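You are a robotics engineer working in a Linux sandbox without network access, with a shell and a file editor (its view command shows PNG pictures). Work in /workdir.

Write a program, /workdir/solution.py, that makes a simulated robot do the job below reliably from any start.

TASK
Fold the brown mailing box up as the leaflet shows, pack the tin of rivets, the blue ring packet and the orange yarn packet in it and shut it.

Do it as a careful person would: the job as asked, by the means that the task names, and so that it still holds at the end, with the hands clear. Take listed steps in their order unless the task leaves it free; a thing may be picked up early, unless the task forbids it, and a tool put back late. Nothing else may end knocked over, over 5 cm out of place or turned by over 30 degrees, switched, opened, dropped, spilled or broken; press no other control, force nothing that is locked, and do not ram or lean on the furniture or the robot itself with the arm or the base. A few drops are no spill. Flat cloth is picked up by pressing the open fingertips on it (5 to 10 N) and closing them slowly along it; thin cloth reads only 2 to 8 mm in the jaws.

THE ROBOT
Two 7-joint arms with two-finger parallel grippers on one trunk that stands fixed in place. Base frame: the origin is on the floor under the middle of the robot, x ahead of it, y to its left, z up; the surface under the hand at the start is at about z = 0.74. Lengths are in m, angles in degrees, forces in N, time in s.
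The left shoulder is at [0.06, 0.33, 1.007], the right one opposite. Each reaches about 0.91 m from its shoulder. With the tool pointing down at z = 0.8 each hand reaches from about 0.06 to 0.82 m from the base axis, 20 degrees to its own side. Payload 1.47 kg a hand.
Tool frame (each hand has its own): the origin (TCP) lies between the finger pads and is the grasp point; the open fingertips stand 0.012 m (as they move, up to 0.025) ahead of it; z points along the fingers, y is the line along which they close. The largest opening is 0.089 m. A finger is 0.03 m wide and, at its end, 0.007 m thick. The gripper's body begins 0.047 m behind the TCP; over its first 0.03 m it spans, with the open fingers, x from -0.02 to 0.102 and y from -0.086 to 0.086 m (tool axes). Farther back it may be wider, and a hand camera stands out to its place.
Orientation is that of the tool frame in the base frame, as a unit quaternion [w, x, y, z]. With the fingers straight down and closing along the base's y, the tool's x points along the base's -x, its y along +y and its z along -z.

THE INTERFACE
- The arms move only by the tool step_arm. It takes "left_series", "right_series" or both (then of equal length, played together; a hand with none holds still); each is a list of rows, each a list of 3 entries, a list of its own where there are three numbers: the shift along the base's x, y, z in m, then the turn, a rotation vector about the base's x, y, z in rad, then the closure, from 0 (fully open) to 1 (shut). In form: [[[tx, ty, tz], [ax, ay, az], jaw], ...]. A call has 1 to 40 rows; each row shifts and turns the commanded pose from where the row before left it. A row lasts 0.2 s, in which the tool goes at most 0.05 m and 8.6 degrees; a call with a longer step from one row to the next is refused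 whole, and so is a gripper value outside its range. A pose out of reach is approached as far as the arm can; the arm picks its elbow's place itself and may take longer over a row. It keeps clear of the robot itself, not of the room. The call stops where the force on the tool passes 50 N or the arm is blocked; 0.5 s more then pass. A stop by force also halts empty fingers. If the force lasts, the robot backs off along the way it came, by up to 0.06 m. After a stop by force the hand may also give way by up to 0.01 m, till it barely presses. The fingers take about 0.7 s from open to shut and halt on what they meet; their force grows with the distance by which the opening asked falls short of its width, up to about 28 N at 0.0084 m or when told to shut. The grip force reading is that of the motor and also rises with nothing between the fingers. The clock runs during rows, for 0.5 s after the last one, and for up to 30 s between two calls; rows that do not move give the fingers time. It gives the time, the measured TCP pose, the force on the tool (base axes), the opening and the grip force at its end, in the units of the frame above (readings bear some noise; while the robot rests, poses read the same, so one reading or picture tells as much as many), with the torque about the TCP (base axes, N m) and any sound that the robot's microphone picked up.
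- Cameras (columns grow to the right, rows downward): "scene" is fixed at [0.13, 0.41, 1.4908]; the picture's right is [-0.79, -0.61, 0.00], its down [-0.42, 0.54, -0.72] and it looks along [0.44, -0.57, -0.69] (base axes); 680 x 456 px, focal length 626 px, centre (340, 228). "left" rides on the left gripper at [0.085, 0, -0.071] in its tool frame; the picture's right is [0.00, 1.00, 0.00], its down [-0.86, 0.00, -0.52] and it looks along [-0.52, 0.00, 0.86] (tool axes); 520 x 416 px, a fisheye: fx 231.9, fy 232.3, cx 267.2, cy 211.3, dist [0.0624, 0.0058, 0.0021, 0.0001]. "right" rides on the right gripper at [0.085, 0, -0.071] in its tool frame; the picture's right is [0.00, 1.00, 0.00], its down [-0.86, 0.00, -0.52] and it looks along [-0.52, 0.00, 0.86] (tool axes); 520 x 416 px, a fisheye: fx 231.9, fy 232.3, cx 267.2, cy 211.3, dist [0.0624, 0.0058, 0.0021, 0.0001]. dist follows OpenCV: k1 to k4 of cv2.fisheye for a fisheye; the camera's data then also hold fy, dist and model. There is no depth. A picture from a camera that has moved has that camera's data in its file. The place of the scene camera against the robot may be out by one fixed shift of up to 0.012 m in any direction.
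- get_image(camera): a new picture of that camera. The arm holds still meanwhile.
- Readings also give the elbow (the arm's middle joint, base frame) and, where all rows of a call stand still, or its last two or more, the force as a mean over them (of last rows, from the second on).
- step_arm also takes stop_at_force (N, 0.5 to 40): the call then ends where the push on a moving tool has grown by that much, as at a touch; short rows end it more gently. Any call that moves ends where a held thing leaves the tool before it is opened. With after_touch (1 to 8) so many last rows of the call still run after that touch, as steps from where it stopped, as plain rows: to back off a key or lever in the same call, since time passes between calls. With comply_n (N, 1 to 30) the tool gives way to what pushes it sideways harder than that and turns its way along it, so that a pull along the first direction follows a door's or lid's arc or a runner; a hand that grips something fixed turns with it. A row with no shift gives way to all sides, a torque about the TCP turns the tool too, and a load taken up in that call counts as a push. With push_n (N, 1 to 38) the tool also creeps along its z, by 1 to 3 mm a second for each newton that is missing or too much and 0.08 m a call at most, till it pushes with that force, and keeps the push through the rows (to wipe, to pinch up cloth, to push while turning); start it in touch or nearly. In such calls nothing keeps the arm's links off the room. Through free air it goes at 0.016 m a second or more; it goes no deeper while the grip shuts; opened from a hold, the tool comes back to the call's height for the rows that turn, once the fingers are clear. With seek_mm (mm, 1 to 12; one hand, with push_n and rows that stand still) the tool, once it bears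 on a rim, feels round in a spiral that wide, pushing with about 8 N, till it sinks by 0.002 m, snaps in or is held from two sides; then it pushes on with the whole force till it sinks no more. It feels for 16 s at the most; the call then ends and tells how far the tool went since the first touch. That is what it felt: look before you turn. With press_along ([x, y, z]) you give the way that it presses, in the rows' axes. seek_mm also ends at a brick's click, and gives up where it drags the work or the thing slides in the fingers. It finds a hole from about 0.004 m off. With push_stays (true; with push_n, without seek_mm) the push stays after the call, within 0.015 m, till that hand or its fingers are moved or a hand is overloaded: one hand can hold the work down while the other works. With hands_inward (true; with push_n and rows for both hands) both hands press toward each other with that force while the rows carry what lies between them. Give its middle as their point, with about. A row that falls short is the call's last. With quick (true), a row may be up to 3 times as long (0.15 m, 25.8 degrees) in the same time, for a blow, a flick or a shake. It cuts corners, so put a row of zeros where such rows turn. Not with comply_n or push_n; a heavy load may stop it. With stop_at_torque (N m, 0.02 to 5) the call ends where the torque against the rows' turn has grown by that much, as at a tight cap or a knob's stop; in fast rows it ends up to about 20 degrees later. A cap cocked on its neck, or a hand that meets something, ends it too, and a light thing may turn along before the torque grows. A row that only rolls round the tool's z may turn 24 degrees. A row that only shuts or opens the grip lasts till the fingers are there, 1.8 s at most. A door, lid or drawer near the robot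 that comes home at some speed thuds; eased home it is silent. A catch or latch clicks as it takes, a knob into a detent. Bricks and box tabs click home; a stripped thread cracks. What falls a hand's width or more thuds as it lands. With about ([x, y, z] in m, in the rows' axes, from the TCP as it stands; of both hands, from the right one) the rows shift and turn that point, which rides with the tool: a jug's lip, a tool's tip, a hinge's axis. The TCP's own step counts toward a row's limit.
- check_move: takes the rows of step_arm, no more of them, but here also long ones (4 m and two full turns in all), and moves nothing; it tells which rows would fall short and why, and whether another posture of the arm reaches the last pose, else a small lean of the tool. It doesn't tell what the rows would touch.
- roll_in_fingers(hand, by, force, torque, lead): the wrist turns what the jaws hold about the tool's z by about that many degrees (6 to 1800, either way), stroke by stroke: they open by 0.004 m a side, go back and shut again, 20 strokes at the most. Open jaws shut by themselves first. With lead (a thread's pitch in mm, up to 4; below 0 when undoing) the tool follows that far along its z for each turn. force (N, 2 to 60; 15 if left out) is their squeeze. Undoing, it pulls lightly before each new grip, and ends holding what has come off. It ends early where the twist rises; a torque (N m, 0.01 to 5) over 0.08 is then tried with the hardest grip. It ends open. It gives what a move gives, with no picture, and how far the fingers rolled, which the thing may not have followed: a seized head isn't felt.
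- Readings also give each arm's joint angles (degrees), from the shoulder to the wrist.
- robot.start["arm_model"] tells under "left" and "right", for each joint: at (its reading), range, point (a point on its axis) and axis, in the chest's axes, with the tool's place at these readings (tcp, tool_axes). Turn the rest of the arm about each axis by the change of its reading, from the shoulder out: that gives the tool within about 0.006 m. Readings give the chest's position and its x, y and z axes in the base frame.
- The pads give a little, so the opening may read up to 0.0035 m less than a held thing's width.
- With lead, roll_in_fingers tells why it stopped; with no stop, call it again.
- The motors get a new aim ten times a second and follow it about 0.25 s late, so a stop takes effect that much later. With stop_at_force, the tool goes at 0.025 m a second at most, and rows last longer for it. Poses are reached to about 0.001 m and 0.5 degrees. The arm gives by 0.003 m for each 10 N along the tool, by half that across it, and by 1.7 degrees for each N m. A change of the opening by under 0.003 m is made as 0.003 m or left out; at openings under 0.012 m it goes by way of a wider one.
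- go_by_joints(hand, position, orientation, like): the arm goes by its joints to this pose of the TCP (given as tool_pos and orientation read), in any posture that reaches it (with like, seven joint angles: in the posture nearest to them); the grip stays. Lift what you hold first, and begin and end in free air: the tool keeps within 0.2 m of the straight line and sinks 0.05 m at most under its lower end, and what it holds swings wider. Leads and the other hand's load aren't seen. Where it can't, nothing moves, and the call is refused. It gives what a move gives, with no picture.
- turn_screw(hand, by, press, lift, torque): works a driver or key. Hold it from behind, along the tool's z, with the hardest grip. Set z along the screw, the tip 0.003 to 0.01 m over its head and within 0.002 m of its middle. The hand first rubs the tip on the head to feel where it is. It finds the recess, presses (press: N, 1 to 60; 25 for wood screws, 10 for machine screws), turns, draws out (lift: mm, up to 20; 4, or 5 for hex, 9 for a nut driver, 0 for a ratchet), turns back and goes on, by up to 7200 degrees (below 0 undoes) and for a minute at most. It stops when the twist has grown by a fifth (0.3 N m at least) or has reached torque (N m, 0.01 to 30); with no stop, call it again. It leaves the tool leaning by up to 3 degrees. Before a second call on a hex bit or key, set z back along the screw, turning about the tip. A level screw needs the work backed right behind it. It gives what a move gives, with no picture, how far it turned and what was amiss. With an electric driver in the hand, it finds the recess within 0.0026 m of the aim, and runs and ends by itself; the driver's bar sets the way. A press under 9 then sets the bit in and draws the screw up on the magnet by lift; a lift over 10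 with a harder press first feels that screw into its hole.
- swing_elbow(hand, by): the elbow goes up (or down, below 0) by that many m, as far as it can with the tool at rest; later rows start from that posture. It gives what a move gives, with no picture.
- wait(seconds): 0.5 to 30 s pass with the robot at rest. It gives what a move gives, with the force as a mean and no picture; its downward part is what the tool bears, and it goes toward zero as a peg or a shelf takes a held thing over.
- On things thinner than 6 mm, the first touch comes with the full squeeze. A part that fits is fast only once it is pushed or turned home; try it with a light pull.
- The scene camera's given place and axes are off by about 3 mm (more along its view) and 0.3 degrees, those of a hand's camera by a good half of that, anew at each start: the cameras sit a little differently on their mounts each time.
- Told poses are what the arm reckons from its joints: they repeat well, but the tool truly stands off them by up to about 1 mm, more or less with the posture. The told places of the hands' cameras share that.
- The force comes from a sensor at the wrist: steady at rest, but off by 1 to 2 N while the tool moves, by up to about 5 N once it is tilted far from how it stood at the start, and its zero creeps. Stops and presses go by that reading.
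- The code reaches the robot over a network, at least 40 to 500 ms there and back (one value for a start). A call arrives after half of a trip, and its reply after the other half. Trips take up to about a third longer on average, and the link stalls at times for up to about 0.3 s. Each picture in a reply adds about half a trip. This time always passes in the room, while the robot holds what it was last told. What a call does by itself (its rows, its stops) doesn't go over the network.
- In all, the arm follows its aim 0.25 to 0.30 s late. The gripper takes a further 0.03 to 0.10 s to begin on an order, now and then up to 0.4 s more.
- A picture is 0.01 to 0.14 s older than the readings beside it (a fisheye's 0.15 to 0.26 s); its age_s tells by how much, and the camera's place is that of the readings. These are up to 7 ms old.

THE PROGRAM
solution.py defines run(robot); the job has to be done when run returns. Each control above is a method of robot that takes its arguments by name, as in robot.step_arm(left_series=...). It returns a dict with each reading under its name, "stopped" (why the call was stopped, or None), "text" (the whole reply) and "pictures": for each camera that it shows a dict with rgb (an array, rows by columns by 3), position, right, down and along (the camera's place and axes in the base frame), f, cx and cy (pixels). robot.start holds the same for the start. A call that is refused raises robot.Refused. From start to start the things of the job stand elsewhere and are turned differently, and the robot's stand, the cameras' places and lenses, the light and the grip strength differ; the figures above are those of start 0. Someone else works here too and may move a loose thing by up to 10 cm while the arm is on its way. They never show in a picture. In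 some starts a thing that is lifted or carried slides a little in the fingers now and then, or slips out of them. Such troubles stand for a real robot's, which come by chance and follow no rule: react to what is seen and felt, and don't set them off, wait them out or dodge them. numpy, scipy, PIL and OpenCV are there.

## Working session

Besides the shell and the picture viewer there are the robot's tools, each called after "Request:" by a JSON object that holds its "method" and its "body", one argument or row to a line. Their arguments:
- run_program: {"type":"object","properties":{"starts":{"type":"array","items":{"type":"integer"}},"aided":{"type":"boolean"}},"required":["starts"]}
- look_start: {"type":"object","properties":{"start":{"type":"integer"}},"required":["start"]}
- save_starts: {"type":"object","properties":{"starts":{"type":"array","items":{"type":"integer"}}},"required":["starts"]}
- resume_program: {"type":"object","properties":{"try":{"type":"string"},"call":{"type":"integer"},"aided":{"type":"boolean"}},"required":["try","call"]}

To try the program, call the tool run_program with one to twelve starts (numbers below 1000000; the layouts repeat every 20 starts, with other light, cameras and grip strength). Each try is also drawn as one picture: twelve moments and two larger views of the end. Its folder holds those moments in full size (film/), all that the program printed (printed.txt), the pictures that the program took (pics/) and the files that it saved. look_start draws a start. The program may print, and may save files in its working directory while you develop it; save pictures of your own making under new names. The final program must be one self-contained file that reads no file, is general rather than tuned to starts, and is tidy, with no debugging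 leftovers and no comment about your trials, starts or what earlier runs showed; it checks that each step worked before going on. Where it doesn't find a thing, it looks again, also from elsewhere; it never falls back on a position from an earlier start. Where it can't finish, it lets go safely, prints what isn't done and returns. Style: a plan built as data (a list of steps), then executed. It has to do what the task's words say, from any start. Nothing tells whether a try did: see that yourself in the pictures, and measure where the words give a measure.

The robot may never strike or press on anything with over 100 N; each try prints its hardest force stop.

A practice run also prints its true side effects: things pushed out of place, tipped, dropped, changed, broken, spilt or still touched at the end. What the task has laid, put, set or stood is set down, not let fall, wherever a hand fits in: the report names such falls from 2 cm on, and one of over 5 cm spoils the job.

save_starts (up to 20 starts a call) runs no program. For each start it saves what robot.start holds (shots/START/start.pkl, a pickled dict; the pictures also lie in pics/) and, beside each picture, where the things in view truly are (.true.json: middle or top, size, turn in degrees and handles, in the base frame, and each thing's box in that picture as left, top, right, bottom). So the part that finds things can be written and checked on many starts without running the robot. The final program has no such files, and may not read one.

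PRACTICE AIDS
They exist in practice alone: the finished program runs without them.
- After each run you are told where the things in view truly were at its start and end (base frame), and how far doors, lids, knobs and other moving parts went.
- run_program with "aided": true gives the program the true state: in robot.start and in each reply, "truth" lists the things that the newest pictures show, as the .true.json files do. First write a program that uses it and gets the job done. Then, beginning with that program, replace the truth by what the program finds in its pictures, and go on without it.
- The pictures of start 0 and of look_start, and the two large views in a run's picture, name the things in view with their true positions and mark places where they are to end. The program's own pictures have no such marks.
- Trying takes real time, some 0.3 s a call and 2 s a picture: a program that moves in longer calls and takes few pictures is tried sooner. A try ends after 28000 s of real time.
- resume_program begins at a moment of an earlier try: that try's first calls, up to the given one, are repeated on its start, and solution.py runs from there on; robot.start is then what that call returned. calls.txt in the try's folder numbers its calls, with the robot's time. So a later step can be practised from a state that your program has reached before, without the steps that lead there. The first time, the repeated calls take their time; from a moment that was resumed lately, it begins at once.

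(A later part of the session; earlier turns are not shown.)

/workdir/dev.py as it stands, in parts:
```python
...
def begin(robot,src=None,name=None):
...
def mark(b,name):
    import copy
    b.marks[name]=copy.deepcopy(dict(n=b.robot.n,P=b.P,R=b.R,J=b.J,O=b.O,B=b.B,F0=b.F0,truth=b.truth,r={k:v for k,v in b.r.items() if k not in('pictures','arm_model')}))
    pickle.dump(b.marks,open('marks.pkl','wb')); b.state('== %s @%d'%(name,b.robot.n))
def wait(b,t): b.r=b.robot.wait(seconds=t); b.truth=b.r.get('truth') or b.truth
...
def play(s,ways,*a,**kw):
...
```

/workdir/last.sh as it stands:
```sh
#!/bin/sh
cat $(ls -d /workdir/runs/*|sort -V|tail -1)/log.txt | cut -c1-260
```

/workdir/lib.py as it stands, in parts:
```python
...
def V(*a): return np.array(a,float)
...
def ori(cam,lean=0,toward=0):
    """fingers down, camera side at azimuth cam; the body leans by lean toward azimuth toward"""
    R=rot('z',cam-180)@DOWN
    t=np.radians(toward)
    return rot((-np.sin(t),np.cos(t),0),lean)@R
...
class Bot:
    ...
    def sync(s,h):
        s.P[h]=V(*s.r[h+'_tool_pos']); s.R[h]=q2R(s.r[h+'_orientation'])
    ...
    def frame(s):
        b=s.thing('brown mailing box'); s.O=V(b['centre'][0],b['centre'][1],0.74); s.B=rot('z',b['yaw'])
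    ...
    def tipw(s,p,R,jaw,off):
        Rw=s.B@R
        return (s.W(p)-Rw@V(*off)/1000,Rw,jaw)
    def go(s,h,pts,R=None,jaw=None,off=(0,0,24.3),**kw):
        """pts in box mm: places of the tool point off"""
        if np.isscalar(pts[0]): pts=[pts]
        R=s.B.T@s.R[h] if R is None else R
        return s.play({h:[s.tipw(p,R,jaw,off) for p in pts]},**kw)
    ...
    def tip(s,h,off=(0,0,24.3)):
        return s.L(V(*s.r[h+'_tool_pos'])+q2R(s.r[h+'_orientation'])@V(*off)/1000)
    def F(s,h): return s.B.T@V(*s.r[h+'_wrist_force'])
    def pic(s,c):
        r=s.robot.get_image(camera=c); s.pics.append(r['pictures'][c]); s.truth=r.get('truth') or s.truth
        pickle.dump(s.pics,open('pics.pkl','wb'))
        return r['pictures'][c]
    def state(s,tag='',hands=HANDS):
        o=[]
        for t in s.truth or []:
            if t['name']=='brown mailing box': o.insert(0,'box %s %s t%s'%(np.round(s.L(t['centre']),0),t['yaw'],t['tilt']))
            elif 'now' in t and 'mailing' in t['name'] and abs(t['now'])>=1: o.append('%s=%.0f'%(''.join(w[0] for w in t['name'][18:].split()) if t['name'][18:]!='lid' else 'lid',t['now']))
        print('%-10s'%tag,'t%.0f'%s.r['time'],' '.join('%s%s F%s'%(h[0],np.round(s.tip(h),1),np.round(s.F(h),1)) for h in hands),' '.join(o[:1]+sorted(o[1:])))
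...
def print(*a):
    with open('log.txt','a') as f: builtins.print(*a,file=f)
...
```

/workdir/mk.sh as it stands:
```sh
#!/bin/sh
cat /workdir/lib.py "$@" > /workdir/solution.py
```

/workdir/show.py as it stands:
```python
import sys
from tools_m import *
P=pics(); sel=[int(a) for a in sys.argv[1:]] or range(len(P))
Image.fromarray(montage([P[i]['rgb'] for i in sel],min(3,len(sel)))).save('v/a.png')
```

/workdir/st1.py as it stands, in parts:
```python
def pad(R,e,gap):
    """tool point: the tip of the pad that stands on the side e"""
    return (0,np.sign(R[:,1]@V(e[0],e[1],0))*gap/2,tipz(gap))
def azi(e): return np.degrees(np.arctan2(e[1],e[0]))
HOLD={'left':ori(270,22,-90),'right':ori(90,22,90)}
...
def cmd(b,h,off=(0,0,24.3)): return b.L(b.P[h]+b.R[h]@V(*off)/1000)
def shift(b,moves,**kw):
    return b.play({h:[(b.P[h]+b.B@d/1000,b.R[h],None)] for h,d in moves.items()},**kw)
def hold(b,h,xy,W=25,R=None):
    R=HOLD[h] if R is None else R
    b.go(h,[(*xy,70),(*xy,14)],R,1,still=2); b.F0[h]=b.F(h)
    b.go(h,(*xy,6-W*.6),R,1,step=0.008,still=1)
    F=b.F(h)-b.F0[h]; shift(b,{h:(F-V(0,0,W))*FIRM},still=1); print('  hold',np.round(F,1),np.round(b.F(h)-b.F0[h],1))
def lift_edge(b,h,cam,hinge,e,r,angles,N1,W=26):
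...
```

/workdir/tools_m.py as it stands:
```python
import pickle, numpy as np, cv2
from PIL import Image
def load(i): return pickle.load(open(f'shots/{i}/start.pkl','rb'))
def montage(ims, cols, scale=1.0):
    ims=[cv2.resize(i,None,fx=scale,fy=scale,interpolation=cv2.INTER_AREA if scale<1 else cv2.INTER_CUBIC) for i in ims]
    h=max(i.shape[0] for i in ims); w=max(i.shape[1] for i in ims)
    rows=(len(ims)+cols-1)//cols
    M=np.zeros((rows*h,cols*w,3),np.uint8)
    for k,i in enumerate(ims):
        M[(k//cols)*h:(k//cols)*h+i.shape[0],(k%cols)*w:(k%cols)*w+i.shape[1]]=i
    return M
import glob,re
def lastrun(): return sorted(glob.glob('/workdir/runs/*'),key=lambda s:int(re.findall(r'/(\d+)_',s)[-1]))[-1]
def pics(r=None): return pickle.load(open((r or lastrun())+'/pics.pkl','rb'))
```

```bash
cd /workdir; ./last.sh
```

```text
hook       t185 l[ -0.2 -35.1  16.7] F[-1.   2.9  2.5] r[-2.7 78.5 20.5] F[ 2.7  0.4 13.3] box [-1. -0.  1.] 180.0 t0 fw=89 iw=52 lbe=79 lfe=90 ls=92 rbe=80 rfe=90 rs=92 wt=98
free       t194 l[  -0.2 -110.   109.2] F[ 0.5  0.5 -0.2] r[-3.  78.1 20.3] F[ 1.9 -0.2 12.5] box [-1. -0.  1.] -180.0 t0 fw=50 iw=28 lbe=79 lfe=89 ls=92 rbe=80 rfe=90 rs=92 wt=56
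== hooked @84 t194 l[  -0.2 -110.   109.2] F[ 0.5  0.5 -0.2] r[-3.  78.1 20.3] F[ 1.9 -0.2 12.5] box [-1. -0.  1.] -180.0 t0 fw=50 iw=28 lbe=79 lfe=89 ls=92 rbe=80 rfe=90 rs=92 wt=56
g78/78 f0  t199 l[ -0.6 -61.1  44.9] F[-0.1  0.1 -0.6] r[-2.1 78.2 20.3] F[ 1.6 -0.5 12.3] box [-1.  0.  1.] -180.0 t0 fw=59 iw=28 lbe=79 lfe=89 ls=92 rbe=80 rfe=90 rs=92 wt=56
g62/62 f1  t201 l[ -0.8 -50.3  47.2] F[-0.8 -1.6  0.7] r[-2.1 78.2 20.3] F[ 1.7 -0.2 12.3] box [-1.  0.  1.] -180.0 t0 fw=86 iw=28 lbe=79 lfe=90 ls=92 rbe=80 rfe=90 rs=92 wt=56
g50/50 f0  t202 l[ -0.4 -55.2  40.4] F[ 0.7 -0.5  0.7] r[-2.2 78.3 20.3] F[ 1.4 -0.1 12.2] box [-1.  0.  1.] -180.0 t0 fw=86 iw=30 lbe=80 lfe=90 ls=92 rbe=81 rfe=90 rs=92 wt=64
g46/46 f0  t204 l[ -0.5 -56.6  28.6] F[0.9 1.3 0.4] r[-2.5 78.3 20.3] F[ 1.4 -0.2 12.2] box [-1.  0.  1.] -180.0 t0 fw=87 iw=37 lbe=80 lfe=90 ls=92 rbe=81 rfe=90 rs=92 wt=75
g37/38 f1  t205 l[ -1.1 -61.4  19. ] F[-0.3  1.2  2. ] r[-2.5 78.3 20.5] F[ 1.5 -0.  12.6] box [-1.  0.  1.] -180.0 t0 fw=87 iw=47 lbe=80 lfe=90 ls=92 rbe=81 rfe=90 rs=92 wt=87
STOPPED stopped in row 4 (left hand): the held thing left the tool; the commanded pose is now the measured one
   NOTE ['stopped in row 4 (left hand): the held thing left the tool; the commanded pose is now the measured one']
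g26/26 f1  t207 l[ -0.5 -65.5  13.6] F[-0.3  1.9  0.3] r[-2.5 78.6 21.8] F[-0.1  0.6  3.4] box [-1.  0.  1.] -180.0 t0 fw=88 iw=58 lbe=79 lfe=90 ls=91 rbe=80 rfe=90 rs=92 wt=94
g18/22 f10 t208 l[ -1.  -67.6  13.8] F[0.7 1.8 5. ] r[-2.9 78.6 22.1] F[-1.   0.3  3.2] box [-1.  0.  1.] -180.0 t0 fw=89 iw=61 lbe=79 lfe=90 ls=90 rbe=80 rfe=90 rs=92 wt=97
g10/20 f22 t209 l[ -0.6 -69.   13.7] F[0.9 3.  5.9] r[-2.9 78.4 22.2] F[-0.8  0.1  3.4] box [-1.  0.  1.] -180.0 t0 fw=88 iw=74 lbe=79 lfe=90 ls=90 rbe=80 rfe=90 rs=91 wt=89
pinch 19.9 t211 l[ -0.7 -69.   13.7] F[1.  2.9 5.5] r[-2.9 78.4 22.2] F[-0.7  0.1  3.2] box [-1.  0.  1.] -180.0 t0 fw=88 iw=74 lbe=79 lfe=90 ls=90 rbe=80 rfe=90 rs=91 wt=88
== locked @94 t211 l[ -0.7 -69.   13.7] F[1.  2.9 5.5] r[-2.9 78.4 22.2] F[-0.7  0.1  3.2] box [-1.  0.  1.] -180.0 t0 fw=88 iw=74 lbe=79 lfe=90 ls=90 rbe=80 rfe=90 rs=91 wt=88
r free     t212 l[ -1.1 -69.7  13.8] F[0.3 2.2 5.6] r[ -3.   78.4 105.8] F[-0.  -0.4 -0.2] box [-1. -1.  1.] 180.0 t0 fw=88 iw=74 lbe=78 lfe=90 ls=89 rbe=79 rs=89 wt=88
== front @99 t216 l[  0.2 -73.6  99.4] F[ 0.1  0.1 -1.3] r[ -3.4  78.4 106.2] F[-0.4 -0.3 -0.3] box [ -0. -20.  62.] -180.0 t14 bw=2 fw=86 iw=56 lbe=78 lfe=89 lid=2 ls=87 rbe=79 rs=87 wt=72
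```

Request:
{"method": "resume_program", "body": {
  "try": "029_start14",
  "call": 94,
  "aided": true
}}

```text
start 14: the program ran to its end; ended at 219 s after 6 calls; force stops 0; side effects: spares box front is still touched; spares box inner is still touched; picture: runs/030_start14/film.png
truly, at the start (base frame, m): brown mailing box middle [0.496, -0.154, 0.741], turned -180.0 degrees; tin of rivets middle [0.502, 0.196, 0.754], turned -89.0 degrees; brown mailing box inside top [0.496, -0.156, 0.743], turned -180.0 degrees; blue ring packet middle [0.582, 0.197, 0.754], turned -89.0 degrees; orange yarn packet middle [0.66, 0.198, 0.754], turned -89.0 degrees; brown mailing box right side middle [0.397, -0.155, 0.741], turned to -0.0 degrees (shut 90.0, open 0.0); brown mailing box right back ear middle [0.398, -0.253, 0.741], turned to 0.0 degrees (shut 90.0, open 0.0); brown mailing box back wall middle [0.497, -0.253, 0.741], turned to -0.0 degrees (shut 90.0, open 0.0); brown mailing box right front ear middle [0.396, -0.053, 0.741], turned to -0.0 degrees (shut 90.0, open 0.0); brown mailing box front wall middle [0.496, -0.055, 0.741], turned to -0.0 degrees (shut 90.0, open 0.0); brown mailing box wall top middle [0.495, -0.029, 0.741], turned to -0.0 degrees (shut 90.0, open 0.0); brown mailing box left side middle [0.595, -0.153, 0.741], turned to -0.0 degrees (shut 90.0, open 0.0); brown mailing box right lid wing middle [0.408, -0.351, 0.741], turned to 0.0 degrees (shut 90.0, open 0.0); brown mailing box inner wall middle [0.495, -0.003, 0.741], turned to 0.0 degrees (shut 90.0, open 0.0); brown mailing box left back ear middle [0.596, -0.252, 0.741], turned to 0.0 degrees (shut 90.0, open 0.0); brown mailing box lid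 middle [0.497, -0.347, 0.741], turned to 0.0 degrees (shut 90.0, open 0.0)
truly, at the end (base frame, m): brown mailing box middle [0.499, -0.154, 0.741], turned -180.0 degrees; tin of rivets middle [0.502, 0.196, 0.754], turned -89.0 degrees; brown mailing box inside top [0.499, -0.156, 0.743], turned -180.0 degrees; blue ring packet middle [0.582, 0.197, 0.754], turned -89.0 degrees; orange yarn packet middle [0.66, 0.198, 0.754], turned -89.0 degrees; brown mailing box wall top middle [0.499, -0.081, 0.788], turned to 71.0 degrees (shut 90.0, open 0.0); brown mailing box inner wall middle [0.499, -0.084, 0.766], turned to 109.2 degrees (shut 90.0, open 0.0); brown mailing box front wall middle [0.499, -0.077, 0.764], turned to 90.0 degrees (shut 90.0, open 0.0); brown mailing box left front ear middle [0.548, -0.081, 0.765], turned to 89.6 degrees (shut 90.0, open 0.0); brown mailing box right front ear middle [0.451, -0.081, 0.765], turned to 89.6 degrees (shut 90.0, open 0.0); brown mailing box left side middle [0.576, -0.154, 0.764], turned to 88.3 degrees (shut 90.0, open 0.0); brown mailing box right side middle [0.422, -0.154, 0.764], turned to 88.3 degrees (shut 90.0, open 0.0); brown mailing box right back ear middle [0.447, -0.232, 0.765], turned to 78.9 degrees (shut 90.0, open 0.0); brown mailing box left back ear middle [0.551, -0.232, 0.765], turned to 78.3 degrees (shut 90.0, open 0.0); brown mailing box back wall middle [0.499, -0.253, 0.742], turned to -0.0 degrees (shut 90.0, open 0.0); brown mailing box lid middle [0.499, -0.347, 0.742], turned to 0.0 degrees (shut 90.0, open 0.0)
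truly, parts that move: brown mailing box right side turns from 90 (shut) to 0 (open) degrees: -0 at the start, -0 to 92.1 on the way, 88.3 at the end; brown mailing box right back ear turns from 90 (shut) to 0 (open) degrees: 0 at the start, 0 to 80.8 on the way, 78.9 at the end; brown mailing box back wall turns from 90 (shut) to 0 (open) degrees: -0 at the start, -1.2 to 0.4 on the way, -0 at the end; brown mailing box right front ear turns from 90 (shut) to 0 (open) degrees: -0 at the start, -0 to 90.1 on the way, 89.6 at the end; brown mailing box front wall turns from 90 (shut) to 0 (open) degrees: -0 at the start, -0 to 90 on the way, 90 at the end; brown mailing box wall top turns from 90 (shut) to 0 (open) degrees: -0 at the start, -0 to 97.7 on the way, 71 at the end; brown mailing box left side turns from 90 (shut) to 0 (open) degrees: -0 at the start, -0 to 92 on the way, 88.3 at the end; brown mailing box right lid wing turns from 90 (shut) to 0 (open) degrees: 0 at the start, 0 to 0 on the way, -0 at the end
```

```bash
cd /workdir; ./last.sh; cat runs/030*/calls.txt | tail -8 | cut -c1-200; cat runs/030*/printed.txt | tail
```

```text
r free g19.6 f21 t212 l[ -1.5 -69.9  13.7] F[0.7 2.6 5.3] box [-1. -1.  1.] 180.0 t0 fw=88 iw=74 lbe=78 lfe=90 ls=90 rbe=79 rfe=90 rs=90 wt=88
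unload g19.6 f20 t213 l[ -1.7 -69.8  14.7] F[ 0.8 -0.3  2.4] box [-2. -1.  2.] 180.0 t0 fw=88 iw=75 lbe=78 lfe=90 ls=89 rbe=79 rfe=90 rs=89 wt=88
lean6 g12.0 f28 t215 l[ -2.4 -71.8  13.6] F[-0.2 -0.6  2.8] box [-2.  1.  2.] 180.0 t0 fw=90 iw=105 lbe=78 lfe=90 ls=88 rbe=79 rfe=90 rs=88 wt=71
lean12 g11.5 f28 t217 l[ -2.6 -71.3  14.2] F[ 1.  -0.7  3.7] box [-2.  2. 10.] 180.0 t7 bw=-1 fw=90 iw=105 lbe=78 lfe=90 ls=88 rbe=79 rfe=90 rs=88 wt=71
lean0 g9.2 f22 t218 l[ -2.1 -71.5  13.8] F[-0.1  0.6  2.8] box [-2.  2.  2.] -180.0 t0 fw=90 iw=109 lbe=78 lfe=90 ls=88 rbe=79 rfe=90 rs=88 wt=71
93 209.4 s step_arm
94 211.1 s step_arm
95 212.1 s step_arm
96 213.4 s step_arm
97 215.4 s step_arm
98 216.6 s step_arm
99 218.4 s step_arm
100 218.6 s get_image
```

```bash
cd /workdir; cat > e1.py <<'EOF'
def st(b,tag): b.state('%s g%.1f f%.0f'%(tag,b.r['left_finger_gap']*1000,b.r['left_finger_force']),('left',))
def run(robot):
    b=begin(robot,'029','locked'); b.sync('right'); b.sync('left'); b.robot.n=99
    print(list(robot.start.keys()))
    p=b.tip('left')
    for g in (9,13,17,24,40):
        b.go('left',p,None,1-g/88.8,still=3); st(b,'open%d'%g); print(b.r['text'][-300:])
    b.pic('left')
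    b.go('left',p+V(0,0,80),None); st(b,'up')
    b.pic('left')
EOF
./mk.sh dev.py st1.py st2.py st3.py e1.py
```

```text
(no output)
```

Request:
{"method": "resume_program", "body": {
  "try": "030_start14",
  "call": 99,
  "aided": true
}}

```text
start 14: the program ran to its end; ended at 228 s after 8 calls; force stops 0; side effects: none; picture: runs/031_start14/film.png
truly, at the start (base frame, m): brown mailing box middle [0.496, -0.154, 0.741], turned -180.0 degrees; tin of rivets middle [0.502, 0.196, 0.754], turned -89.0 degrees; brown mailing box inside top [0.496, -0.156, 0.743], turned -180.0 degrees; blue ring packet middle [0.582, 0.197, 0.754], turned -89.0 degrees; orange yarn packet middle [0.66, 0.198, 0.754], turned -89.0 degrees; brown mailing box right side middle [0.397, -0.155, 0.741], turned to -0.0 degrees (shut 90.0, open 0.0); brown mailing box right back ear middle [0.398, -0.253, 0.741], turned to 0.0 degrees (shut 90.0, open 0.0); brown mailing box back wall middle [0.497, -0.253, 0.741], turned to -0.0 degrees (shut 90.0, open 0.0); brown mailing box right front ear middle [0.396, -0.053, 0.741], turned to -0.0 degrees (shut 90.0, open 0.0); brown mailing box front wall middle [0.496, -0.055, 0.741], turned to -0.0 degrees (shut 90.0, open 0.0); brown mailing box wall top middle [0.495, -0.029, 0.741], turned to -0.0 degrees (shut 90.0, open 0.0); brown mailing box left side middle [0.595, -0.153, 0.741], turned to -0.0 degrees (shut 90.0, open 0.0); brown mailing box right lid wing middle [0.408, -0.351, 0.741], turned to 0.0 degrees (shut 90.0, open 0.0); brown mailing box inner wall middle [0.495, -0.003, 0.741], turned to 0.0 degrees (shut 90.0, open 0.0); brown mailing box left back ear middle [0.596, -0.252, 0.741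], turned to 0.0 degrees (shut 90.0, open 0.0); brown mailing box lid middle [0.497, -0.347, 0.741], turned to 0.0 degrees (shut 90.0, open 0.0)
truly, at the end (base frame, m): brown mailing box middle [0.499, -0.154, 0.742], turned -180.0 degrees; tin of rivets middle [0.502, 0.196, 0.754], turned -89.0 degrees; brown mailing box inside top [0.499, -0.155, 0.743], turned -180.0 degrees; blue ring packet middle [0.582, 0.197, 0.754], turned -89.0 degrees; orange yarn packet middle [0.66, 0.198, 0.754], turned -89.0 degrees; brown mailing box wall top middle [0.499, -0.08, 0.787], turned to 75.6 degrees (shut 90.0, open 0.0); brown mailing box inner wall middle [0.499, -0.084, 0.766], turned to 103.2 degrees (shut 90.0, open 0.0); brown mailing box front wall middle [0.499, -0.077, 0.764], turned to 89.5 degrees (shut 90.0, open 0.0); brown mailing box left front ear middle [0.548, -0.08, 0.765], turned to 89.6 degrees (shut 90.0, open 0.0); brown mailing box right front ear middle [0.45, -0.08, 0.765], turned to 89.6 degrees (shut 90.0, open 0.0); brown mailing box right back ear middle [0.447, -0.232, 0.765], turned to 78.9 degrees (shut 90.0, open 0.0); brown mailing box left back ear middle [0.551, -0.232, 0.765], turned to 78.3 degrees (shut 90.0, open 0.0); brown mailing box back wall middle [0.499, -0.253, 0.742], turned to -0.0 degrees (shut 90.0, open 0.0); brown mailing box left side middle [0.576, -0.154, 0.764], turned to 88.4 degrees (shut 90.0, open 0.0); brown mailing box right side middle [0.422, -0.154, 0.764], turned to 88.5 degrees (shut 90.0, open 0.0); brown mailing box lid middle [0.499, -0.347, 0.741], turned to 0.0 degrees (shut 90.0, open 0.0)
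truly, parts that move: brown mailing box right side turns from 90 (shut) to 0 (open) degrees: -0 at the start, -0 to 91.4 on the way, 88.5 at the end; brown mailing box right back ear turns from 90 (shut) to 0 (open) degrees: 0 at the start, 0 to 79.8 on the way, 78.9 at the end; brown mailing box back wall turns from 90 (shut) to 0 (open) degrees: -0 at the start, -1.2 to 0.4 on the way, -0 at the end; brown mailing box right front ear turns from 90 (shut) to 0 (open) degrees: -0 at the start, -0 to 89.6 on the way, 89.6 at the end; brown mailing box front wall turns from 90 (shut) to 0 (open) degrees: -0 at the start, -0 to 90 on the way, 89.5 at the end; brown mailing box wall top turns from 90 (shut) to 0 (open) degrees: -0 at the start, -0 to 88.5 on the way, 75.6 at the end; brown mailing box left side turns from 90 (shut) to 0 (open) degrees: -0 at the start, -0 to 90.4 on the way, 88.4 at the end; brown mailing box right lid wing turns from 90 (shut) to 0 (open) degrees: 0 at the start, 0 to 0 on the way, -0 at the end
```

```bash
cd /workdir; ./last.sh; python3 show.py
```

```text
['stopped', 'text', 'time', 'left_tool_pos', 'left_orientation', 'left_wrist_force', 'left_wrist_torque', 'left_finger_gap', 'left_finger_force', 'left_joint angles', 'left_elbow', 'right_tool_pos', 'right_orientation', 'right_wrist_force', 'right_wrist_torque
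open9 g9.6 f2 t220 l[ -2.1 -71.4  12.6] F[ 0.2  0.7 -0.5] box [-2.  2.  2.] -180.0 t0 fw=90 iw=104 lbe=78 lfe=90 ls=88 rbe=79 rs=88 wt=75
 0.0888
right_finger_force: 0.0
right_joint angles: [24.9, 4.4, -12.3, 130.5, 1.3, 45.2, 101.8]
right_elbow: [0.131, -0.3089, 1.2949]
left joints allow a turn about the tool's z of: [250.0, -160.0]
chest position: [-0.0001, 0.0, 1.0072]
chest axes: [[1.0, 0.0, 0.0], [0.0, 1.0, 0.0], [0.0, 0.0, 1.0]]
open13 g12.4 f0 t221 l[ -2.1 -71.4  12.6] F[ 0.2  0.6 -0.5] box [-2.  2.  2.] -180.0 t0 fw=90 iw=103 lbe=78 lfe=90 ls=88 rbe=79 rs=88 wt=76
 0.0888
right_finger_force: 0.0
right_joint angles: [24.9, 4.4, -12.3, 130.5, 1.3, 45.2, 101.8]
right_elbow: [0.131, -0.3089, 1.2949]
left joints allow a turn about the tool's z of: [250.0, -160.0]
chest position: [-0.0001, 0.0, 1.0072]
chest axes: [[1.0, 0.0, 0.0], [0.0, 1.0, 0.0], [0.0, 0.0, 1.0]]
open17 g16.3 f0 t223 l[ -2.1 -71.5  12.6] F[ 0.2  0.6 -0.5] box [-2.  2.  2.] -180.0 t0 fw=90 iw=103 lbe=78 lfe=90 ls=88 rbe=79 rs=88 wt=76
 0.0888
right_finger_force: 0.1
right_joint angles: [24.9, 4.4, -12.3, 130.5, 1.3, 45.2, 101.8]
right_elbow: [0.131, -0.3089, 1.2949]
left joints allow a turn about the tool's z of: [250.0, -160.0]
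chest position: [-0.0001, 0.0, 1.0072]
chest axes: [[1.0, 0.0, 0.0], [0.0, 1.0, 0.0], [0.0, 0.0, 1.0]]
open24 g23.6 f0 t224 l[ -2.  -71.4  12.6] F[ 0.3  0.6 -0.4] box [-2.  2.  2.] -180.0 t0 fw=90 iw=103 lbe=78 lfe=90 ls=88 rbe=79 rs=88 wt=76
 0.0888
right_finger_force: 0.1
right_joint angles: [24.9, 4.4, -12.3, 130.5, 1.3, 45.2, 101.8]
right_elbow: [0.131, -0.3089, 1.2949]
left joints allow a turn about the tool's z of: [250.0, -160.0]
chest position: [-0.0001, 0.0, 1.0072]
chest axes: [[1.0, 0.0, 0.0], [0.0, 1.0, 0.0], [0.0, 0.0, 1.0]]
open40 g39.6 f0 t226 l[ -2.  -71.4  12.6] F[ 0.2  0.6 -0.4] box [-2.  2.  2.] -180.0 t0 fw=90 iw=103 lbe=78 lfe=90 ls=88 rbe=79 rs=88 wt=76
 0.0888
right_finger_force: 0.2
right_joint angles: [24.9, 4.4, -12.3, 130.5, 1.3, 45.2, 101.8]
right_elbow: [0.131, -0.3089, 1.2949]
left joints allow a turn about the tool's z of: [250.0, -160.0]
chest position: [-0.0001, 0.0, 1.0072]
chest axes: [[1.0, 0.0, 0.0], [0.0, 1.0, 0.0], [0.0, 0.0, 1.0]]
up g39.6 f0 t227 l[ -1.7 -72.   92.3] F[ 0.5  0.3 -1. ] box [-2.  2.  2.] -180.0 t0 fw=90 iw=103 lbe=78 lfe=90 ls=88 rbe=79 rs=88 wt=76
```

```bash
cd /workdir; cat runs/031*/log.txt | head -1
```

```text
['stopped', 'text', 'time', 'left_tool_pos', 'left_orientation', 'left_wrist_force', 'left_wrist_torque', 'left_finger_gap', 'left_finger_force', 'left_joint angles', 'left_elbow', 'right_tool_pos', 'right_orientation', 'right_wrist_force', 'right_wrist_torque', 'right_finger_gap', 'right_finger_force', 'right_joint angles', 'right_elbow', "left joints allow a turn about the tool's z of", 'chest position', 'chest axes', 'truth', 'pictures', 'arm_model']
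```

View /workdir/v/a.png

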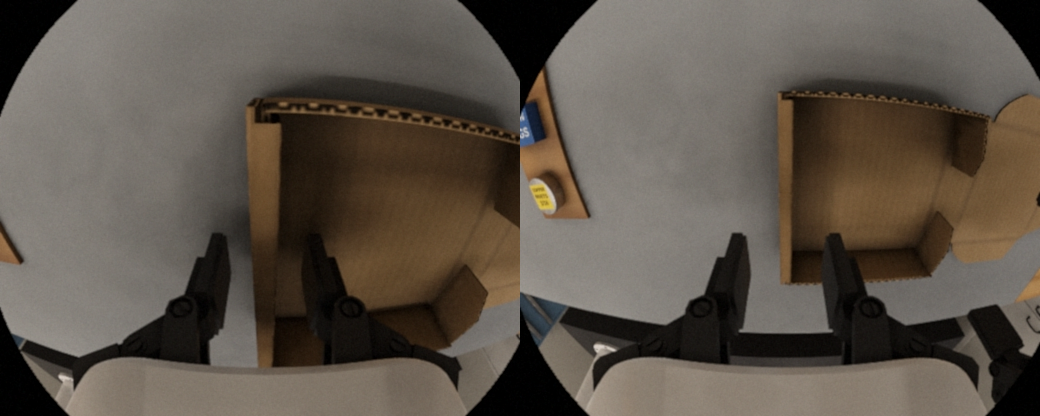

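```bash
cd /workdir; cat > e1.py <<'EOF'
def st(b,tag): b.state('%s g%.1f f%.0f'%(tag,b.r['left_finger_gap']*1000,b.r['left_finger_force']),('left',))
def run(robot):
    b=begin(robot,'029','locked'); b.sync('right'); b.sync('left'); b.robot.n=106
    b.r={**b.r,**robot.start}; b.sync('right'); b.sync('left'); b.pic('left'); b.frame()
    R=ori(180)
    b.go('left',[(0,-70.5,70),(0,-70.5,53)],R,1,still=3); st(b,'above')
    for z in (48,45,42,39,36,33,30):
        b.go('left',(0,-70.5,z),R,1,step=0.003,still=1); st(b,'press%d'%z)
    b.go('left',(0,-70.5,90),R,1); st(b,'up')
    b.pic('left'); mark(b,'seated')
EOF
./mk.sh dev.py st1.py st2.py st3.py e1.py; tail -3 runs/031*/calls.txt
```

```text
105 226.2 s get_image
106 227.3 s step_arm
107 227.4 s get_image
```

Request:
{"method": "resume_program", "body": {
  "try": "031_start14",
  "call": 106,
  "aided": true
}}

```text
start 14: the program ran to its end; ended at 239 s after 11 calls; force stops 0; side effects: none; picture: runs/032_start14/film.png
truly, at the start (base frame, m): brown mailing box middle [0.496, -0.154, 0.741], turned -180.0 degrees; tin of rivets middle [0.502, 0.196, 0.754], turned -89.0 degrees; brown mailing box inside top [0.496, -0.156, 0.743], turned -180.0 degrees; blue ring packet middle [0.582, 0.197, 0.754], turned -89.0 degrees; orange yarn packet middle [0.66, 0.198, 0.754], turned -89.0 degrees; brown mailing box right side middle [0.397, -0.155, 0.741], turned to -0.0 degrees (shut 90.0, open 0.0); brown mailing box right back ear middle [0.398, -0.253, 0.741], turned to 0.0 degrees (shut 90.0, open 0.0); brown mailing box back wall middle [0.497, -0.253, 0.741], turned to -0.0 degrees (shut 90.0, open 0.0); brown mailing box right front ear middle [0.396, -0.053, 0.741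], turned to -0.0 degrees (shut 90.0, open 0.0); brown mailing box front wall middle [0.496, -0.055, 0.741], turned to -0.0 degrees (shut 90.0, open 0.0); brown mailing box wall top middle [0.495, -0.029, 0.741], turned to -0.0 degrees (shut 90.0, open 0.0); brown mailing box left side middle [0.595, -0.153, 0.741], turned to -0.0 degrees (shut 90.0, open 0.0); brown mailing box right lid wing middle [0.408, -0.351, 0.741], turned to 0.0 degrees (shut 90.0, open 0.0); brown mailing box inner wall middle [0.495, -0.003, 0.741], turned to 0.0 degrees (shut 90.0, open 0.0); brown mailing box left back ear middle [0.596, -0.252, 0.741], turned to 0.0 degrees (shut 90.0, open 0.0); brown mailing box lid middle [0.497, -0.347, 0.741], turned to 0.0 degrees (shut 90.0, open 0.0)
truly, at the end (base frame, m): brown mailing box middle [0.499, -0.153, 0.742], turned -180.0 degrees; tin of rivets middle [0.502, 0.196, 0.754], turned -89.0 degrees; brown mailing box inside top [0.499, -0.154, 0.743], turned -180.0 degrees; blue ring packet middle [0.582, 0.197, 0.754], turned -89.0 degrees; orange yarn packet middle [0.66, 0.198, 0.754], turned -89.0 degrees; brown mailing box wall top middle [0.499, -0.079, 0.786], turned to 90.6 degrees (shut 90.0, open 0.0); brown mailing box inner wall middle [0.499, -0.083, 0.764], turned to 88.5 degrees (shut 90.0, open 0.0); brown mailing box front wall middle [0.499, -0.076, 0.764], turned to 89.3 degrees (shut 90.0, open 0.0); brown mailing box left front ear middle [0.547, -0.079, 0.764], turned to 89.6 degrees (shut 90.0, open 0.0); brown mailing box right front ear middle [0.451, -0.08, 0.764], turned to 89.6 degrees (shut 90.0, open 0.0); brown mailing box right back ear middle [0.448, -0.231, 0.764], turned to 78.9 degrees (shut 90.0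, open 0.0); brown mailing box left back ear middle [0.551, -0.231, 0.764], turned to 78.3 degrees (shut 90.0, open 0.0); brown mailing box back wall middle [0.499, -0.252, 0.742], turned to -0.1 degrees (shut 90.0, open 0.0); brown mailing box left side middle [0.576, -0.152, 0.764], turned to 89.3 degrees (shut 90.0, open 0.0); brown mailing box right side middle [0.422, -0.153, 0.764], turned to 89.3 degrees (shut 90.0, open 0.0); brown mailing box lid middle [0.5, -0.346, 0.741], turned to 0.1 degrees (shut 90.0, open 0.0)
truly, parts that move: brown mailing box right side turns from 90 (shut) to 0 (open) degrees: -0 at the start, -0 to 89.3 on the way, 89.3 at the end; brown mailing box right back ear turns from 90 (shut) to 0 (open) degrees: 0 at the start, 0 to 78.9 on the way, 78.9 at the end; brown mailing box back wall turns from 90 (shut) to 0 (open) degrees: -0 at the start, -0.1 to -0 on the way, -0.1 at the end; brown mailing box right front ear turns from 90 (shut) to 0 (open) degrees: -0 at the start, -0 to 90.9 on the way, 89.6 at the end; brown mailing box front wall turns from 90 (shut) to 0 (open) degrees: -0 at the start, -0 to 90.7 on the way, 89.3 at the end; brown mailing box wall top turns from 90 (shut) to 0 (open) degrees: -0 at the start, -0 to 90.6 on the way, 90.6 at the end; brown mailing box left side turns from 90 (shut) to 0 (open) degrees: -0 at the start, -0 to 89.3 on the way, 89.3 at the end; brown mailing box right lid wing turns from 90 (shut) to 0 (open) degrees: 0 at the start, 0 to 0 on the way, -0 at the end
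```

```bash
cd /workdir; ./last.sh; python3 show.py
```

```text
above g0.0 f23 t229 l[ -0.4 -70.1  53.3] F[ 0.1  0.4 -0.1] box [0. 0. 2.] -180.0 t0 fw=90 iw=103 lbe=78 lfe=90 ls=88 rbe=79 rfe=90 rs=88 wt=76
press48 g0.0 f23 t230 l[ -0.6 -69.8  48.8] F[0.7 0.4 1.4] box [0. 0. 1.] -180.0 t0 fw=90 iw=102 lbe=78 lfe=90 ls=88 rbe=79 rfe=90 rs=88 wt=77
   NOTE ['heard: click, click']
press45 g0.0 f23 t232 l[ -0.4 -69.4  48.1] F[ 2.  -0.7  4.9] box [0. 0. 1.] -180.0 t0 fw=90 iw=98 lbe=78 lfe=90 ls=89 rbe=79 rfe=90 rs=89 wt=81
press42 g0.0 f23 t233 l[ -0.5 -68.8  47.9] F[ 2.7 -1.3  9.3] box [0. 0. 1.] -180.0 t0 fw=90 iw=98 lbe=78 lfe=90 ls=89 rbe=79 rfe=90 rs=89 wt=81
press39 g0.0 f22 t234 l[ -1.  -68.1  47.5] F[ 4.8 -2.7 14.2] box [-1.  0.  1.] -180.0 t0 fw=91 iw=98 lbe=78 lfe=91 ls=89 rbe=79 rfe=91 rs=89 wt=81
press36 g0.0 f22 t235 l[ -1.1 -68.   47.2] F[ 5.2 -3.2 16.9] box [-1.  0.  1.] 180.0 t0 fw=91 iw=95 lbe=78 lfe=91 ls=89 rbe=79 rfe=91 rs=89 wt=84
press33 g0.0 f23 t237 l[ -1.3 -67.6  46.7] F[ 6.5 -4.6 21.1] box [-1.  0.  1.] 180.0 t0 fw=91 iw=90 lbe=78 lfe=91 ls=89 rbe=79 rfe=91 rs=89 wt=89
press30 g0.0 f23 t238 l[ -1.8 -67.   46.5] F[ 6.7 -4.9 23.7] box [-1.  1.  1.] 180.0 t0 fw=91 iw=89 lbe=78 lfe=91 ls=89 rbe=79 rfe=91 rs=89 wt=90
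up g0.0 f23 t239 l[ -0.3 -69.9  90.3] F[0.3 0.4 0.3] box [-0. -1.  2.] -180.0 t0 fw=89 iw=88 lbe=78 lfe=90 ls=89 rbe=79 rfe=90 rs=89 wt=91
== seated @117 t239 l[ -0.3 -69.9  90.3] F[0.3 0.4 0.3] r[ 1.9 77.5 98. ] F[-0.8 -0.6 -0.1] box [-0. -1.  2.] -180.0 t0 fw=89 iw=88 lbe=78 lfe=90 ls=89 rbe=79 rfe=90 rs=89 wt=91
```

```bash
cd /workdir
cat > st4.py <<'EOF'
def tow(b,d):
    R=ori(180)
    b.go('left',[(0,-50,90),(0,-50,18),(0,-62-d,18)],R,1,step=0.02); b.go('left',[(0,-50-d,18),(0,-50-d,90)],R,1); b.pic('left'); b.state('towed'); b.frame()
def wing(b,s):
    e=V(s,0,0); Y=198
    R,off,jaw=lift_edge(b,'right',90,(71*s,Y),e,38.5,(1,6,13,22,32,42),15)
    H=b.F('left')-b.F0['left']; p=b.tip('right',off); c=cmd(b,'right',off)
    shift(b,{'right':V(s*117,Y,8)-c,'left':(H-V(0,0,20))*FIRM},step=0.005); b.state('lifted'); b.frame()
    R=ori(90,15,azi(e)); off=pad(R,e,62); Y=222
    b.go('right',[(120*s,Y,6)],R,off=off)
    path=[(s*(71+x),Y,z) for x,z in ((38,6),(32,14),(25,22),(15,28),(3,30),(-9,29),(-17,26))]
    b.go('right',path,off=off,step=0.007,still=2); b.state('over')
    return Y,off
def over(b,s,Y,off,pts,pause):
    for x,z in pts:
        b.go('right',(s*(71+x),Y,z),off=off,step=0.005,still=2); b.state('more',('right',))
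    wait(b,pause); b.state('held',('right',))
    b.go('right',[(s*(71+x),Y,z) for x,z in ((-12,31),(3,34),(25,34))],off=off,step=0.008,still=2); b.state('free',('right',))
EOF
cat > e1.py <<'EOF'
def run(robot):
    b=begin(robot,'032','seated')
    b.go('right',(0,150,150),ori(90),0.3)
    tow(b,80)
    b.go('right',(60,260,150),ori(90),0.3); b.pic('right')
    b.go('left',(0,100,150),HOLD['left'],1)
    hold(b,'left',(0,168),26); mark(b,'lidheld')
    Y,off=wing(b,1)
    over(b,1,Y,off,[(-22,23),(-25,19),(-27,15),(-28,11)],1)
    b.go('right',[(71+x,Y,z) for x,z in ((15,28),(3,30),(-9,29),(-17,26),(-22,23),(-25,19),(-27,15))],off=off,step=0.007)
    over(b,1,Y,off,[(-28,11)],30)
    wait(b,20); b.state('later'); mark(b,'wing1')
    b.pic('right')
EOF
./mk.sh dev.py st1.py st2.py st3.py st4.py e1.py
```

```text
(no output)
```

Request:
{"method": "resume_program", "body": {
  "try": "032_start14",
  "call": 117,
  "aided": true
}}

```text
start 14: the program ran to its end; ended at 339 s after 33 calls; force stops 0; side effects: spares box lid is still touched; picture: runs/033_start14/film.png
truly, at the start (base frame, m): brown mailing box middle [0.496, -0.154, 0.741], turned -180.0 degrees; tin of rivets middle [0.502, 0.196, 0.754], turned -89.0 degrees; brown mailing box inside top [0.496, -0.156, 0.743], turned -180.0 degrees; blue ring packet middle [0.582, 0.197, 0.754], turned -89.0 degrees; orange yarn packet middle [0.66, 0.198, 0.754], turned -89.0 degrees; brown mailing box right side middle [0.397, -0.155, 0.741], turned to -0.0 degrees (shut 90.0, open 0.0); brown mailing box right back ear middle [0.398, -0.253, 0.741], turned to 0.0 degrees (shut 90.0, open 0.0); brown mailing box back wall middle [0.497, -0.253, 0.741], turned to -0.0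 degrees (shut 90.0, open 0.0); brown mailing box right front ear middle [0.396, -0.053, 0.741], turned to -0.0 degrees (shut 90.0, open 0.0); brown mailing box front wall middle [0.496, -0.055, 0.741], turned to -0.0 degrees (shut 90.0, open 0.0); brown mailing box wall top middle [0.495, -0.029, 0.741], turned to -0.0 degrees (shut 90.0, open 0.0); brown mailing box left side middle [0.595, -0.153, 0.741], turned to -0.0 degrees (shut 90.0, open 0.0); brown mailing box right lid wing middle [0.408, -0.351, 0.741], turned to 0.0 degrees (shut 90.0, open 0.0); brown mailing box inner wall middle [0.495, -0.003, 0.741], turned to 0.0 degrees (shut 90.0, open 0.0); brown mailing box left back ear middle [0.596, -0.252, 0.741], turned to 0.0 degrees (shut 90.0, open 0.0); brown mailing box lid middle [0.497, -0.347, 0.741], turned to 0.0 degrees (shut 90.0, open 0.0)
truly, at the end (base frame, m): brown mailing box middle [0.5, -0.07, 0.742], turned -179.0 degrees; tin of rivets middle [0.502, 0.196, 0.754], turned -89.0 degrees; brown mailing box inside top [0.5, -0.072, 0.743], turned -179.0 degrees; blue ring packet middle [0.582, 0.197, 0.754], turned -89.0 degrees; orange yarn packet middle [0.66, 0.198, 0.754], turned -89.0 degrees; brown mailing box lid middle [0.502, -0.263, 0.741], turned to 0.1 degrees (shut 90.0, open 0.0); brown mailing box right lid wing middle [0.415, -0.267, 0.748], turned to 22.0 degrees (shut 90.0, open 0.0); brown mailing box back wall middle [0.501, -0.169, 0.741], turned to -0.1 degrees (shut 90.0, open 0.0); brown mailing box left back ear middle [0.553, -0.148, 0.764], turned to 77.9 degrees (shut 90.0, open 0.0); brown mailing box right back ear middle [0.449, -0.149, 0.764], turned to 78.5 degrees (shut 90.0, open 0.0); brown mailing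 box left lid wing middle [0.592, -0.265, 0.742], turned to 0.3 degrees (shut 90.0, open 0.0); brown mailing box lid flap middle [0.503, -0.353, 0.741], turned to 0.1 degrees (shut 90.0, open 0.0); brown mailing box left side middle [0.577, -0.069, 0.764], turned to 89.2 degrees (shut 90.0, open 0.0); brown mailing box right side middle [0.424, -0.071, 0.764], turned to 89.2 degrees (shut 90.0, open 0.0); brown mailing box inner wall middle [0.5, 0.0, 0.764], turned to 88.5 degrees (shut 90.0, open 0.0); brown mailing box wall top middle [0.5, 0.004, 0.787], turned to 90.5 degrees (shut 90.0, open 0.0)
truly, parts that move: brown mailing box right side turns from 90 (shut) to 0 (open) degrees: -0 at the start, -0 to 89.3 on the way, 89.2 at the end; brown mailing box right back ear turns from 90 (shut) to 0 (open) degrees: 0 at the start, 0 to 78.9 on the way, 78.5 at the end; brown mailing box back wall turns from 90 (shut) to 0 (open) degrees: -0 at the start, -0.2 to -0 on the way, -0.1 at the end; brown mailing box right front ear turns from 90 (shut) to 0 (open) degrees: -0 at the start, -0 to 90.9 on the way, 89.6 at the end; brown mailing box front wall turns from 90 (shut) to 0 (open) degrees: -0 at the start, -0 to 90.7 on the way, 89.4 at the end; brown mailing box wall top turns from 90 (shut) to 0 (open) degrees: -0 at the start, -0 to 90.6 on the way, 90.5 at the end; brown mailing box left side turns from 90 (shut) to 0 (open) degrees: -0 at the start, -0 to 89.3 on the way, 89.2 at the end; brown mailing box right lid wing turns from 90 (shut) to 0 (open) degrees: 0 at the start, 0 to 50.1 on the way, 22 at the end
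```

```bash
cd /workdir; ./last.sh | sed 's/fw=.*lbe=[0-9]* //'; python3 show.py
```

```text
towed      t245 l[   0.5 -129.9   90.4] F[ 0.1  0.4 -0.4] r[  0.2 149.9 150.5] F[-0.3 -0.5  0. ] box [ -1. -87.   1.] 180.0 t0 lfe=90 ls=89 rbe=79 rfe=90 rs=89 wt=91
  hold [ 4.6 -4.9 19.5] [ 0.5 -0.2 19.5]
== lidheld @127 t254 l[ -3.  172.3   7.6] F[ 0.6  0.4 19.3] r[ 60.7 259.8 150.5] F[-0.4 -0.4 -0.3] box [-2.  3.  1.] 180.0 t0 iw=88 lbe=78 ls=89 rbe=79 rs=89 wt=91
  lift a0.0 [106.7 197.6   0.6] [5.4 0.5 4.9] N5.4 T-4.9 [-2.  3.] 180.0 89.3 89.3 nan [ 0.2 -0.1 19.5] cl20
  lift a0.0 [105.4 197.7   0.6] [12.2 -0.4  2.7] N12.2 T-2.7 [-2.  3.] 180.0 89.3 89.3 nan [-4.2  0.9 20.9] cl17
  lift a5.0 [104.7 198.3   4.2] [12.4 -0.3 -1. ] N12.3 T2.1 [-2.  3.] -180.0 89.3 89.3 nan [-6.2 -0.4 23.7] cl16
  lift a13.4 [102.6 198.7   9.7] [14.6  0.4 -0.3] N14.1 T3.7 [-2.  3.] -180.0 89.3 89.3 nan [-9.4  1.1 23.2] cl16
  lift a23.1 [ 99.7 198.8  15.9] [16.3 -0.1  1.9] N15.7 T4.6 [-2.  3.] -180.0 89.3 89.3 nan [-10.8   1.3  23.7] cl18
  lift a34.2 [ 95.8 198.7  22.4] [14.6  0.9  4.6] N14.7 T4.4 [-2.  3.] -180.0 89.3 89.3 nan [-10.2  -0.4  25.6] cl21
  lift a45.4 [ 90.1 198.8  28.2] [13.6  0.2  8.5] N15.6 T3.7 [-2.  3.] -180.0 89.3 89.3 nan [-10.6  -0.   25.1] cl24
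lifted     t266 l[ -4.  172.2   7.5] F[-5.4 -1.5 25.2] r[ 86.1 197.5   7. ] F[-0.5 -0.8 -0.1] box [-1.  3.  2.] -180.0 t0 iw=88 lbe=78 ls=89 rbe=79 rlw=22 rs=89 wt=91
over       t271 l[ -3.  169.3   7.5] F[-5.4 -1.5 25.1] r[ 23.6 221.7  30.6] F[-0.1 -0.3  0. ] box [0. 0. 2.] -180.0 t0 iw=88 lbe=78 ls=89 rbe=79 rlw=22 rs=89 wt=91
more       t273 r[ 18.3 222.   27.4] F[-0.2  0.   0.2] box [0. 0. 2.] -180.0 t0 iw=88 lbe=78 ls=89 rbe=79 rlw=22 rs=89 wt=91
more       t274 r[ 15.2 221.8  23.6] F[-0.4 -0.2  0.2] box [0. 0. 2.] -180.0 t0 iw=88 lbe=78 ls=89 rbe=79 rlw=22 rs=89 wt=91
more       t275 r[ 13.8 221.7  19.7] F[-0.4 -0.1 -0.1] box [0. 0. 2.] -180.0 t0 iw=88 lbe=78 ls=89 rbe=79 rlw=22 rs=89 wt=91
more       t277 r[ 12.5 221.5  15.7] F[-0.3 -0.3 -0.1] box [0. 0. 2.] -179.0 t0 iw=88 lbe=78 ls=89 rbe=79 rlw=22 rs=89 wt=91
held       t278 r[ 12.5 221.5  15.7] F[-0.4 -0.2  0. ] box [0. 0. 2.] -179.0 t0 iw=88 lbe=78 ls=89 rbe=79 rlw=22 rs=89 wt=91
free       t281 r[ 65.2 221.3  38.6] F[-0.6 -0.1  0. ] box [0. 0. 2.] -179.0 t0 iw=88 lbe=78 ls=89 rbe=79 rlw=22 rs=89 wt=91
more       t285 r[ 12.1 221.9  15.7] F[-0.3 -0.3  0. ] box [0. 0. 2.] -179.0 t0 iw=88 lbe=78 ls=89 rbe=79 rlw=22 rs=89 wt=91
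held       t316 r[ 12.1 221.9  15.7] F[-0.4 -0.2  0. ] box [0. 0. 2.] -179.0 t0 iw=88 lbe=78 ls=89 rbe=78 rlw=22 rs=89 wt=91
free       t319 r[ 65.  221.6  38.6] F[-0.4  0.1  0. ] box [0. 0. 2.] -179.0 t0 iw=88 lbe=78 ls=89 rbe=78 rlw=22 rs=89 wt=91
later      t339 l[ -2.2 169.2   7.5] F[-4.5 -1.3 25.4] r[ 65.  221.6  38.6] F[-0.5  0.  -0.2] box [ 1. -0.  2.] -179.0 t0 iw=88 lbe=78 ls=89 rbe=78 rlw=22 rs=89 wt=90
== wing1 @149 t339 l[ -2.2 169.2   7.5] F[-4.5 -1.3 25.4] r[ 65.  221.6  38.6] F[-0.5  0.  -0.2] box [ 1. -0.  2.] -179.0 t0 iw=88 lbe=78 ls=89 rbe=78 rlw=22 rs=89 wt=90
```

```bash
cd /workdir; cat >> st4.py <<'EOF'
def arc(b,h,cam,hinge,e,rho,fs,lean=(22,12),**kw):
    e=V(*e,0); w=[]
    for f in fs:
        R=ori(cam,np.interp(f,(50,110),lean),azi(e)); a=np.radians(f)
        w.append(b.tipw(V(*hinge,1.5)+e*(rho*np.cos(a)+1.5*np.sin(a))+V(0,0,rho*np.sin(a)-1.5*np.cos(a)),R,1-62/88.8,pad(R,e,62)))
    b.play({h:w},**kw)
EOF
cat > e1.py <<'EOF'
def run(robot):
    b=begin(robot,'033','wing1'); H=(71,222); e=(1,0)
    R=ori(90,22,0); off=pad(R,e,62)
    b.go('right',[(120,222,40),(118,222,5),(100,222,5)],R,off=off,step=0.01); b.state('under',('right',))
    for f in (15,30,50,70,90,110,125,135,145,155,165):
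        arc(b,'right',90,H,e,29,[f],step=0.006,still=1); b.state('f%d g%.0f'%(f,b.r['right_finger_gap']*1000),('right',))
        if np.linalg.norm(b.F('right'))>14: break
    arc(b,'right',90,H,e,29,[140,120,100,80,60],step=0.008,still=2); b.state('free',('right',))
    arc(b,'right',90,H,e,29,[80,100,120,135,145,f],step=0.008); wait(b,30); b.state('held',('right',))
    arc(b,'right',90,H,e,29,[140,120,100,80,60],step=0.008,still=2); b.state('free',('right',))
    wait(b,20); b.state('later'); mark(b,'wing1')
    b.pic('right')
EOF
./mk.sh dev.py st1.py st2.py st3.py st4.py e1.py
```

```text
(no output)
```

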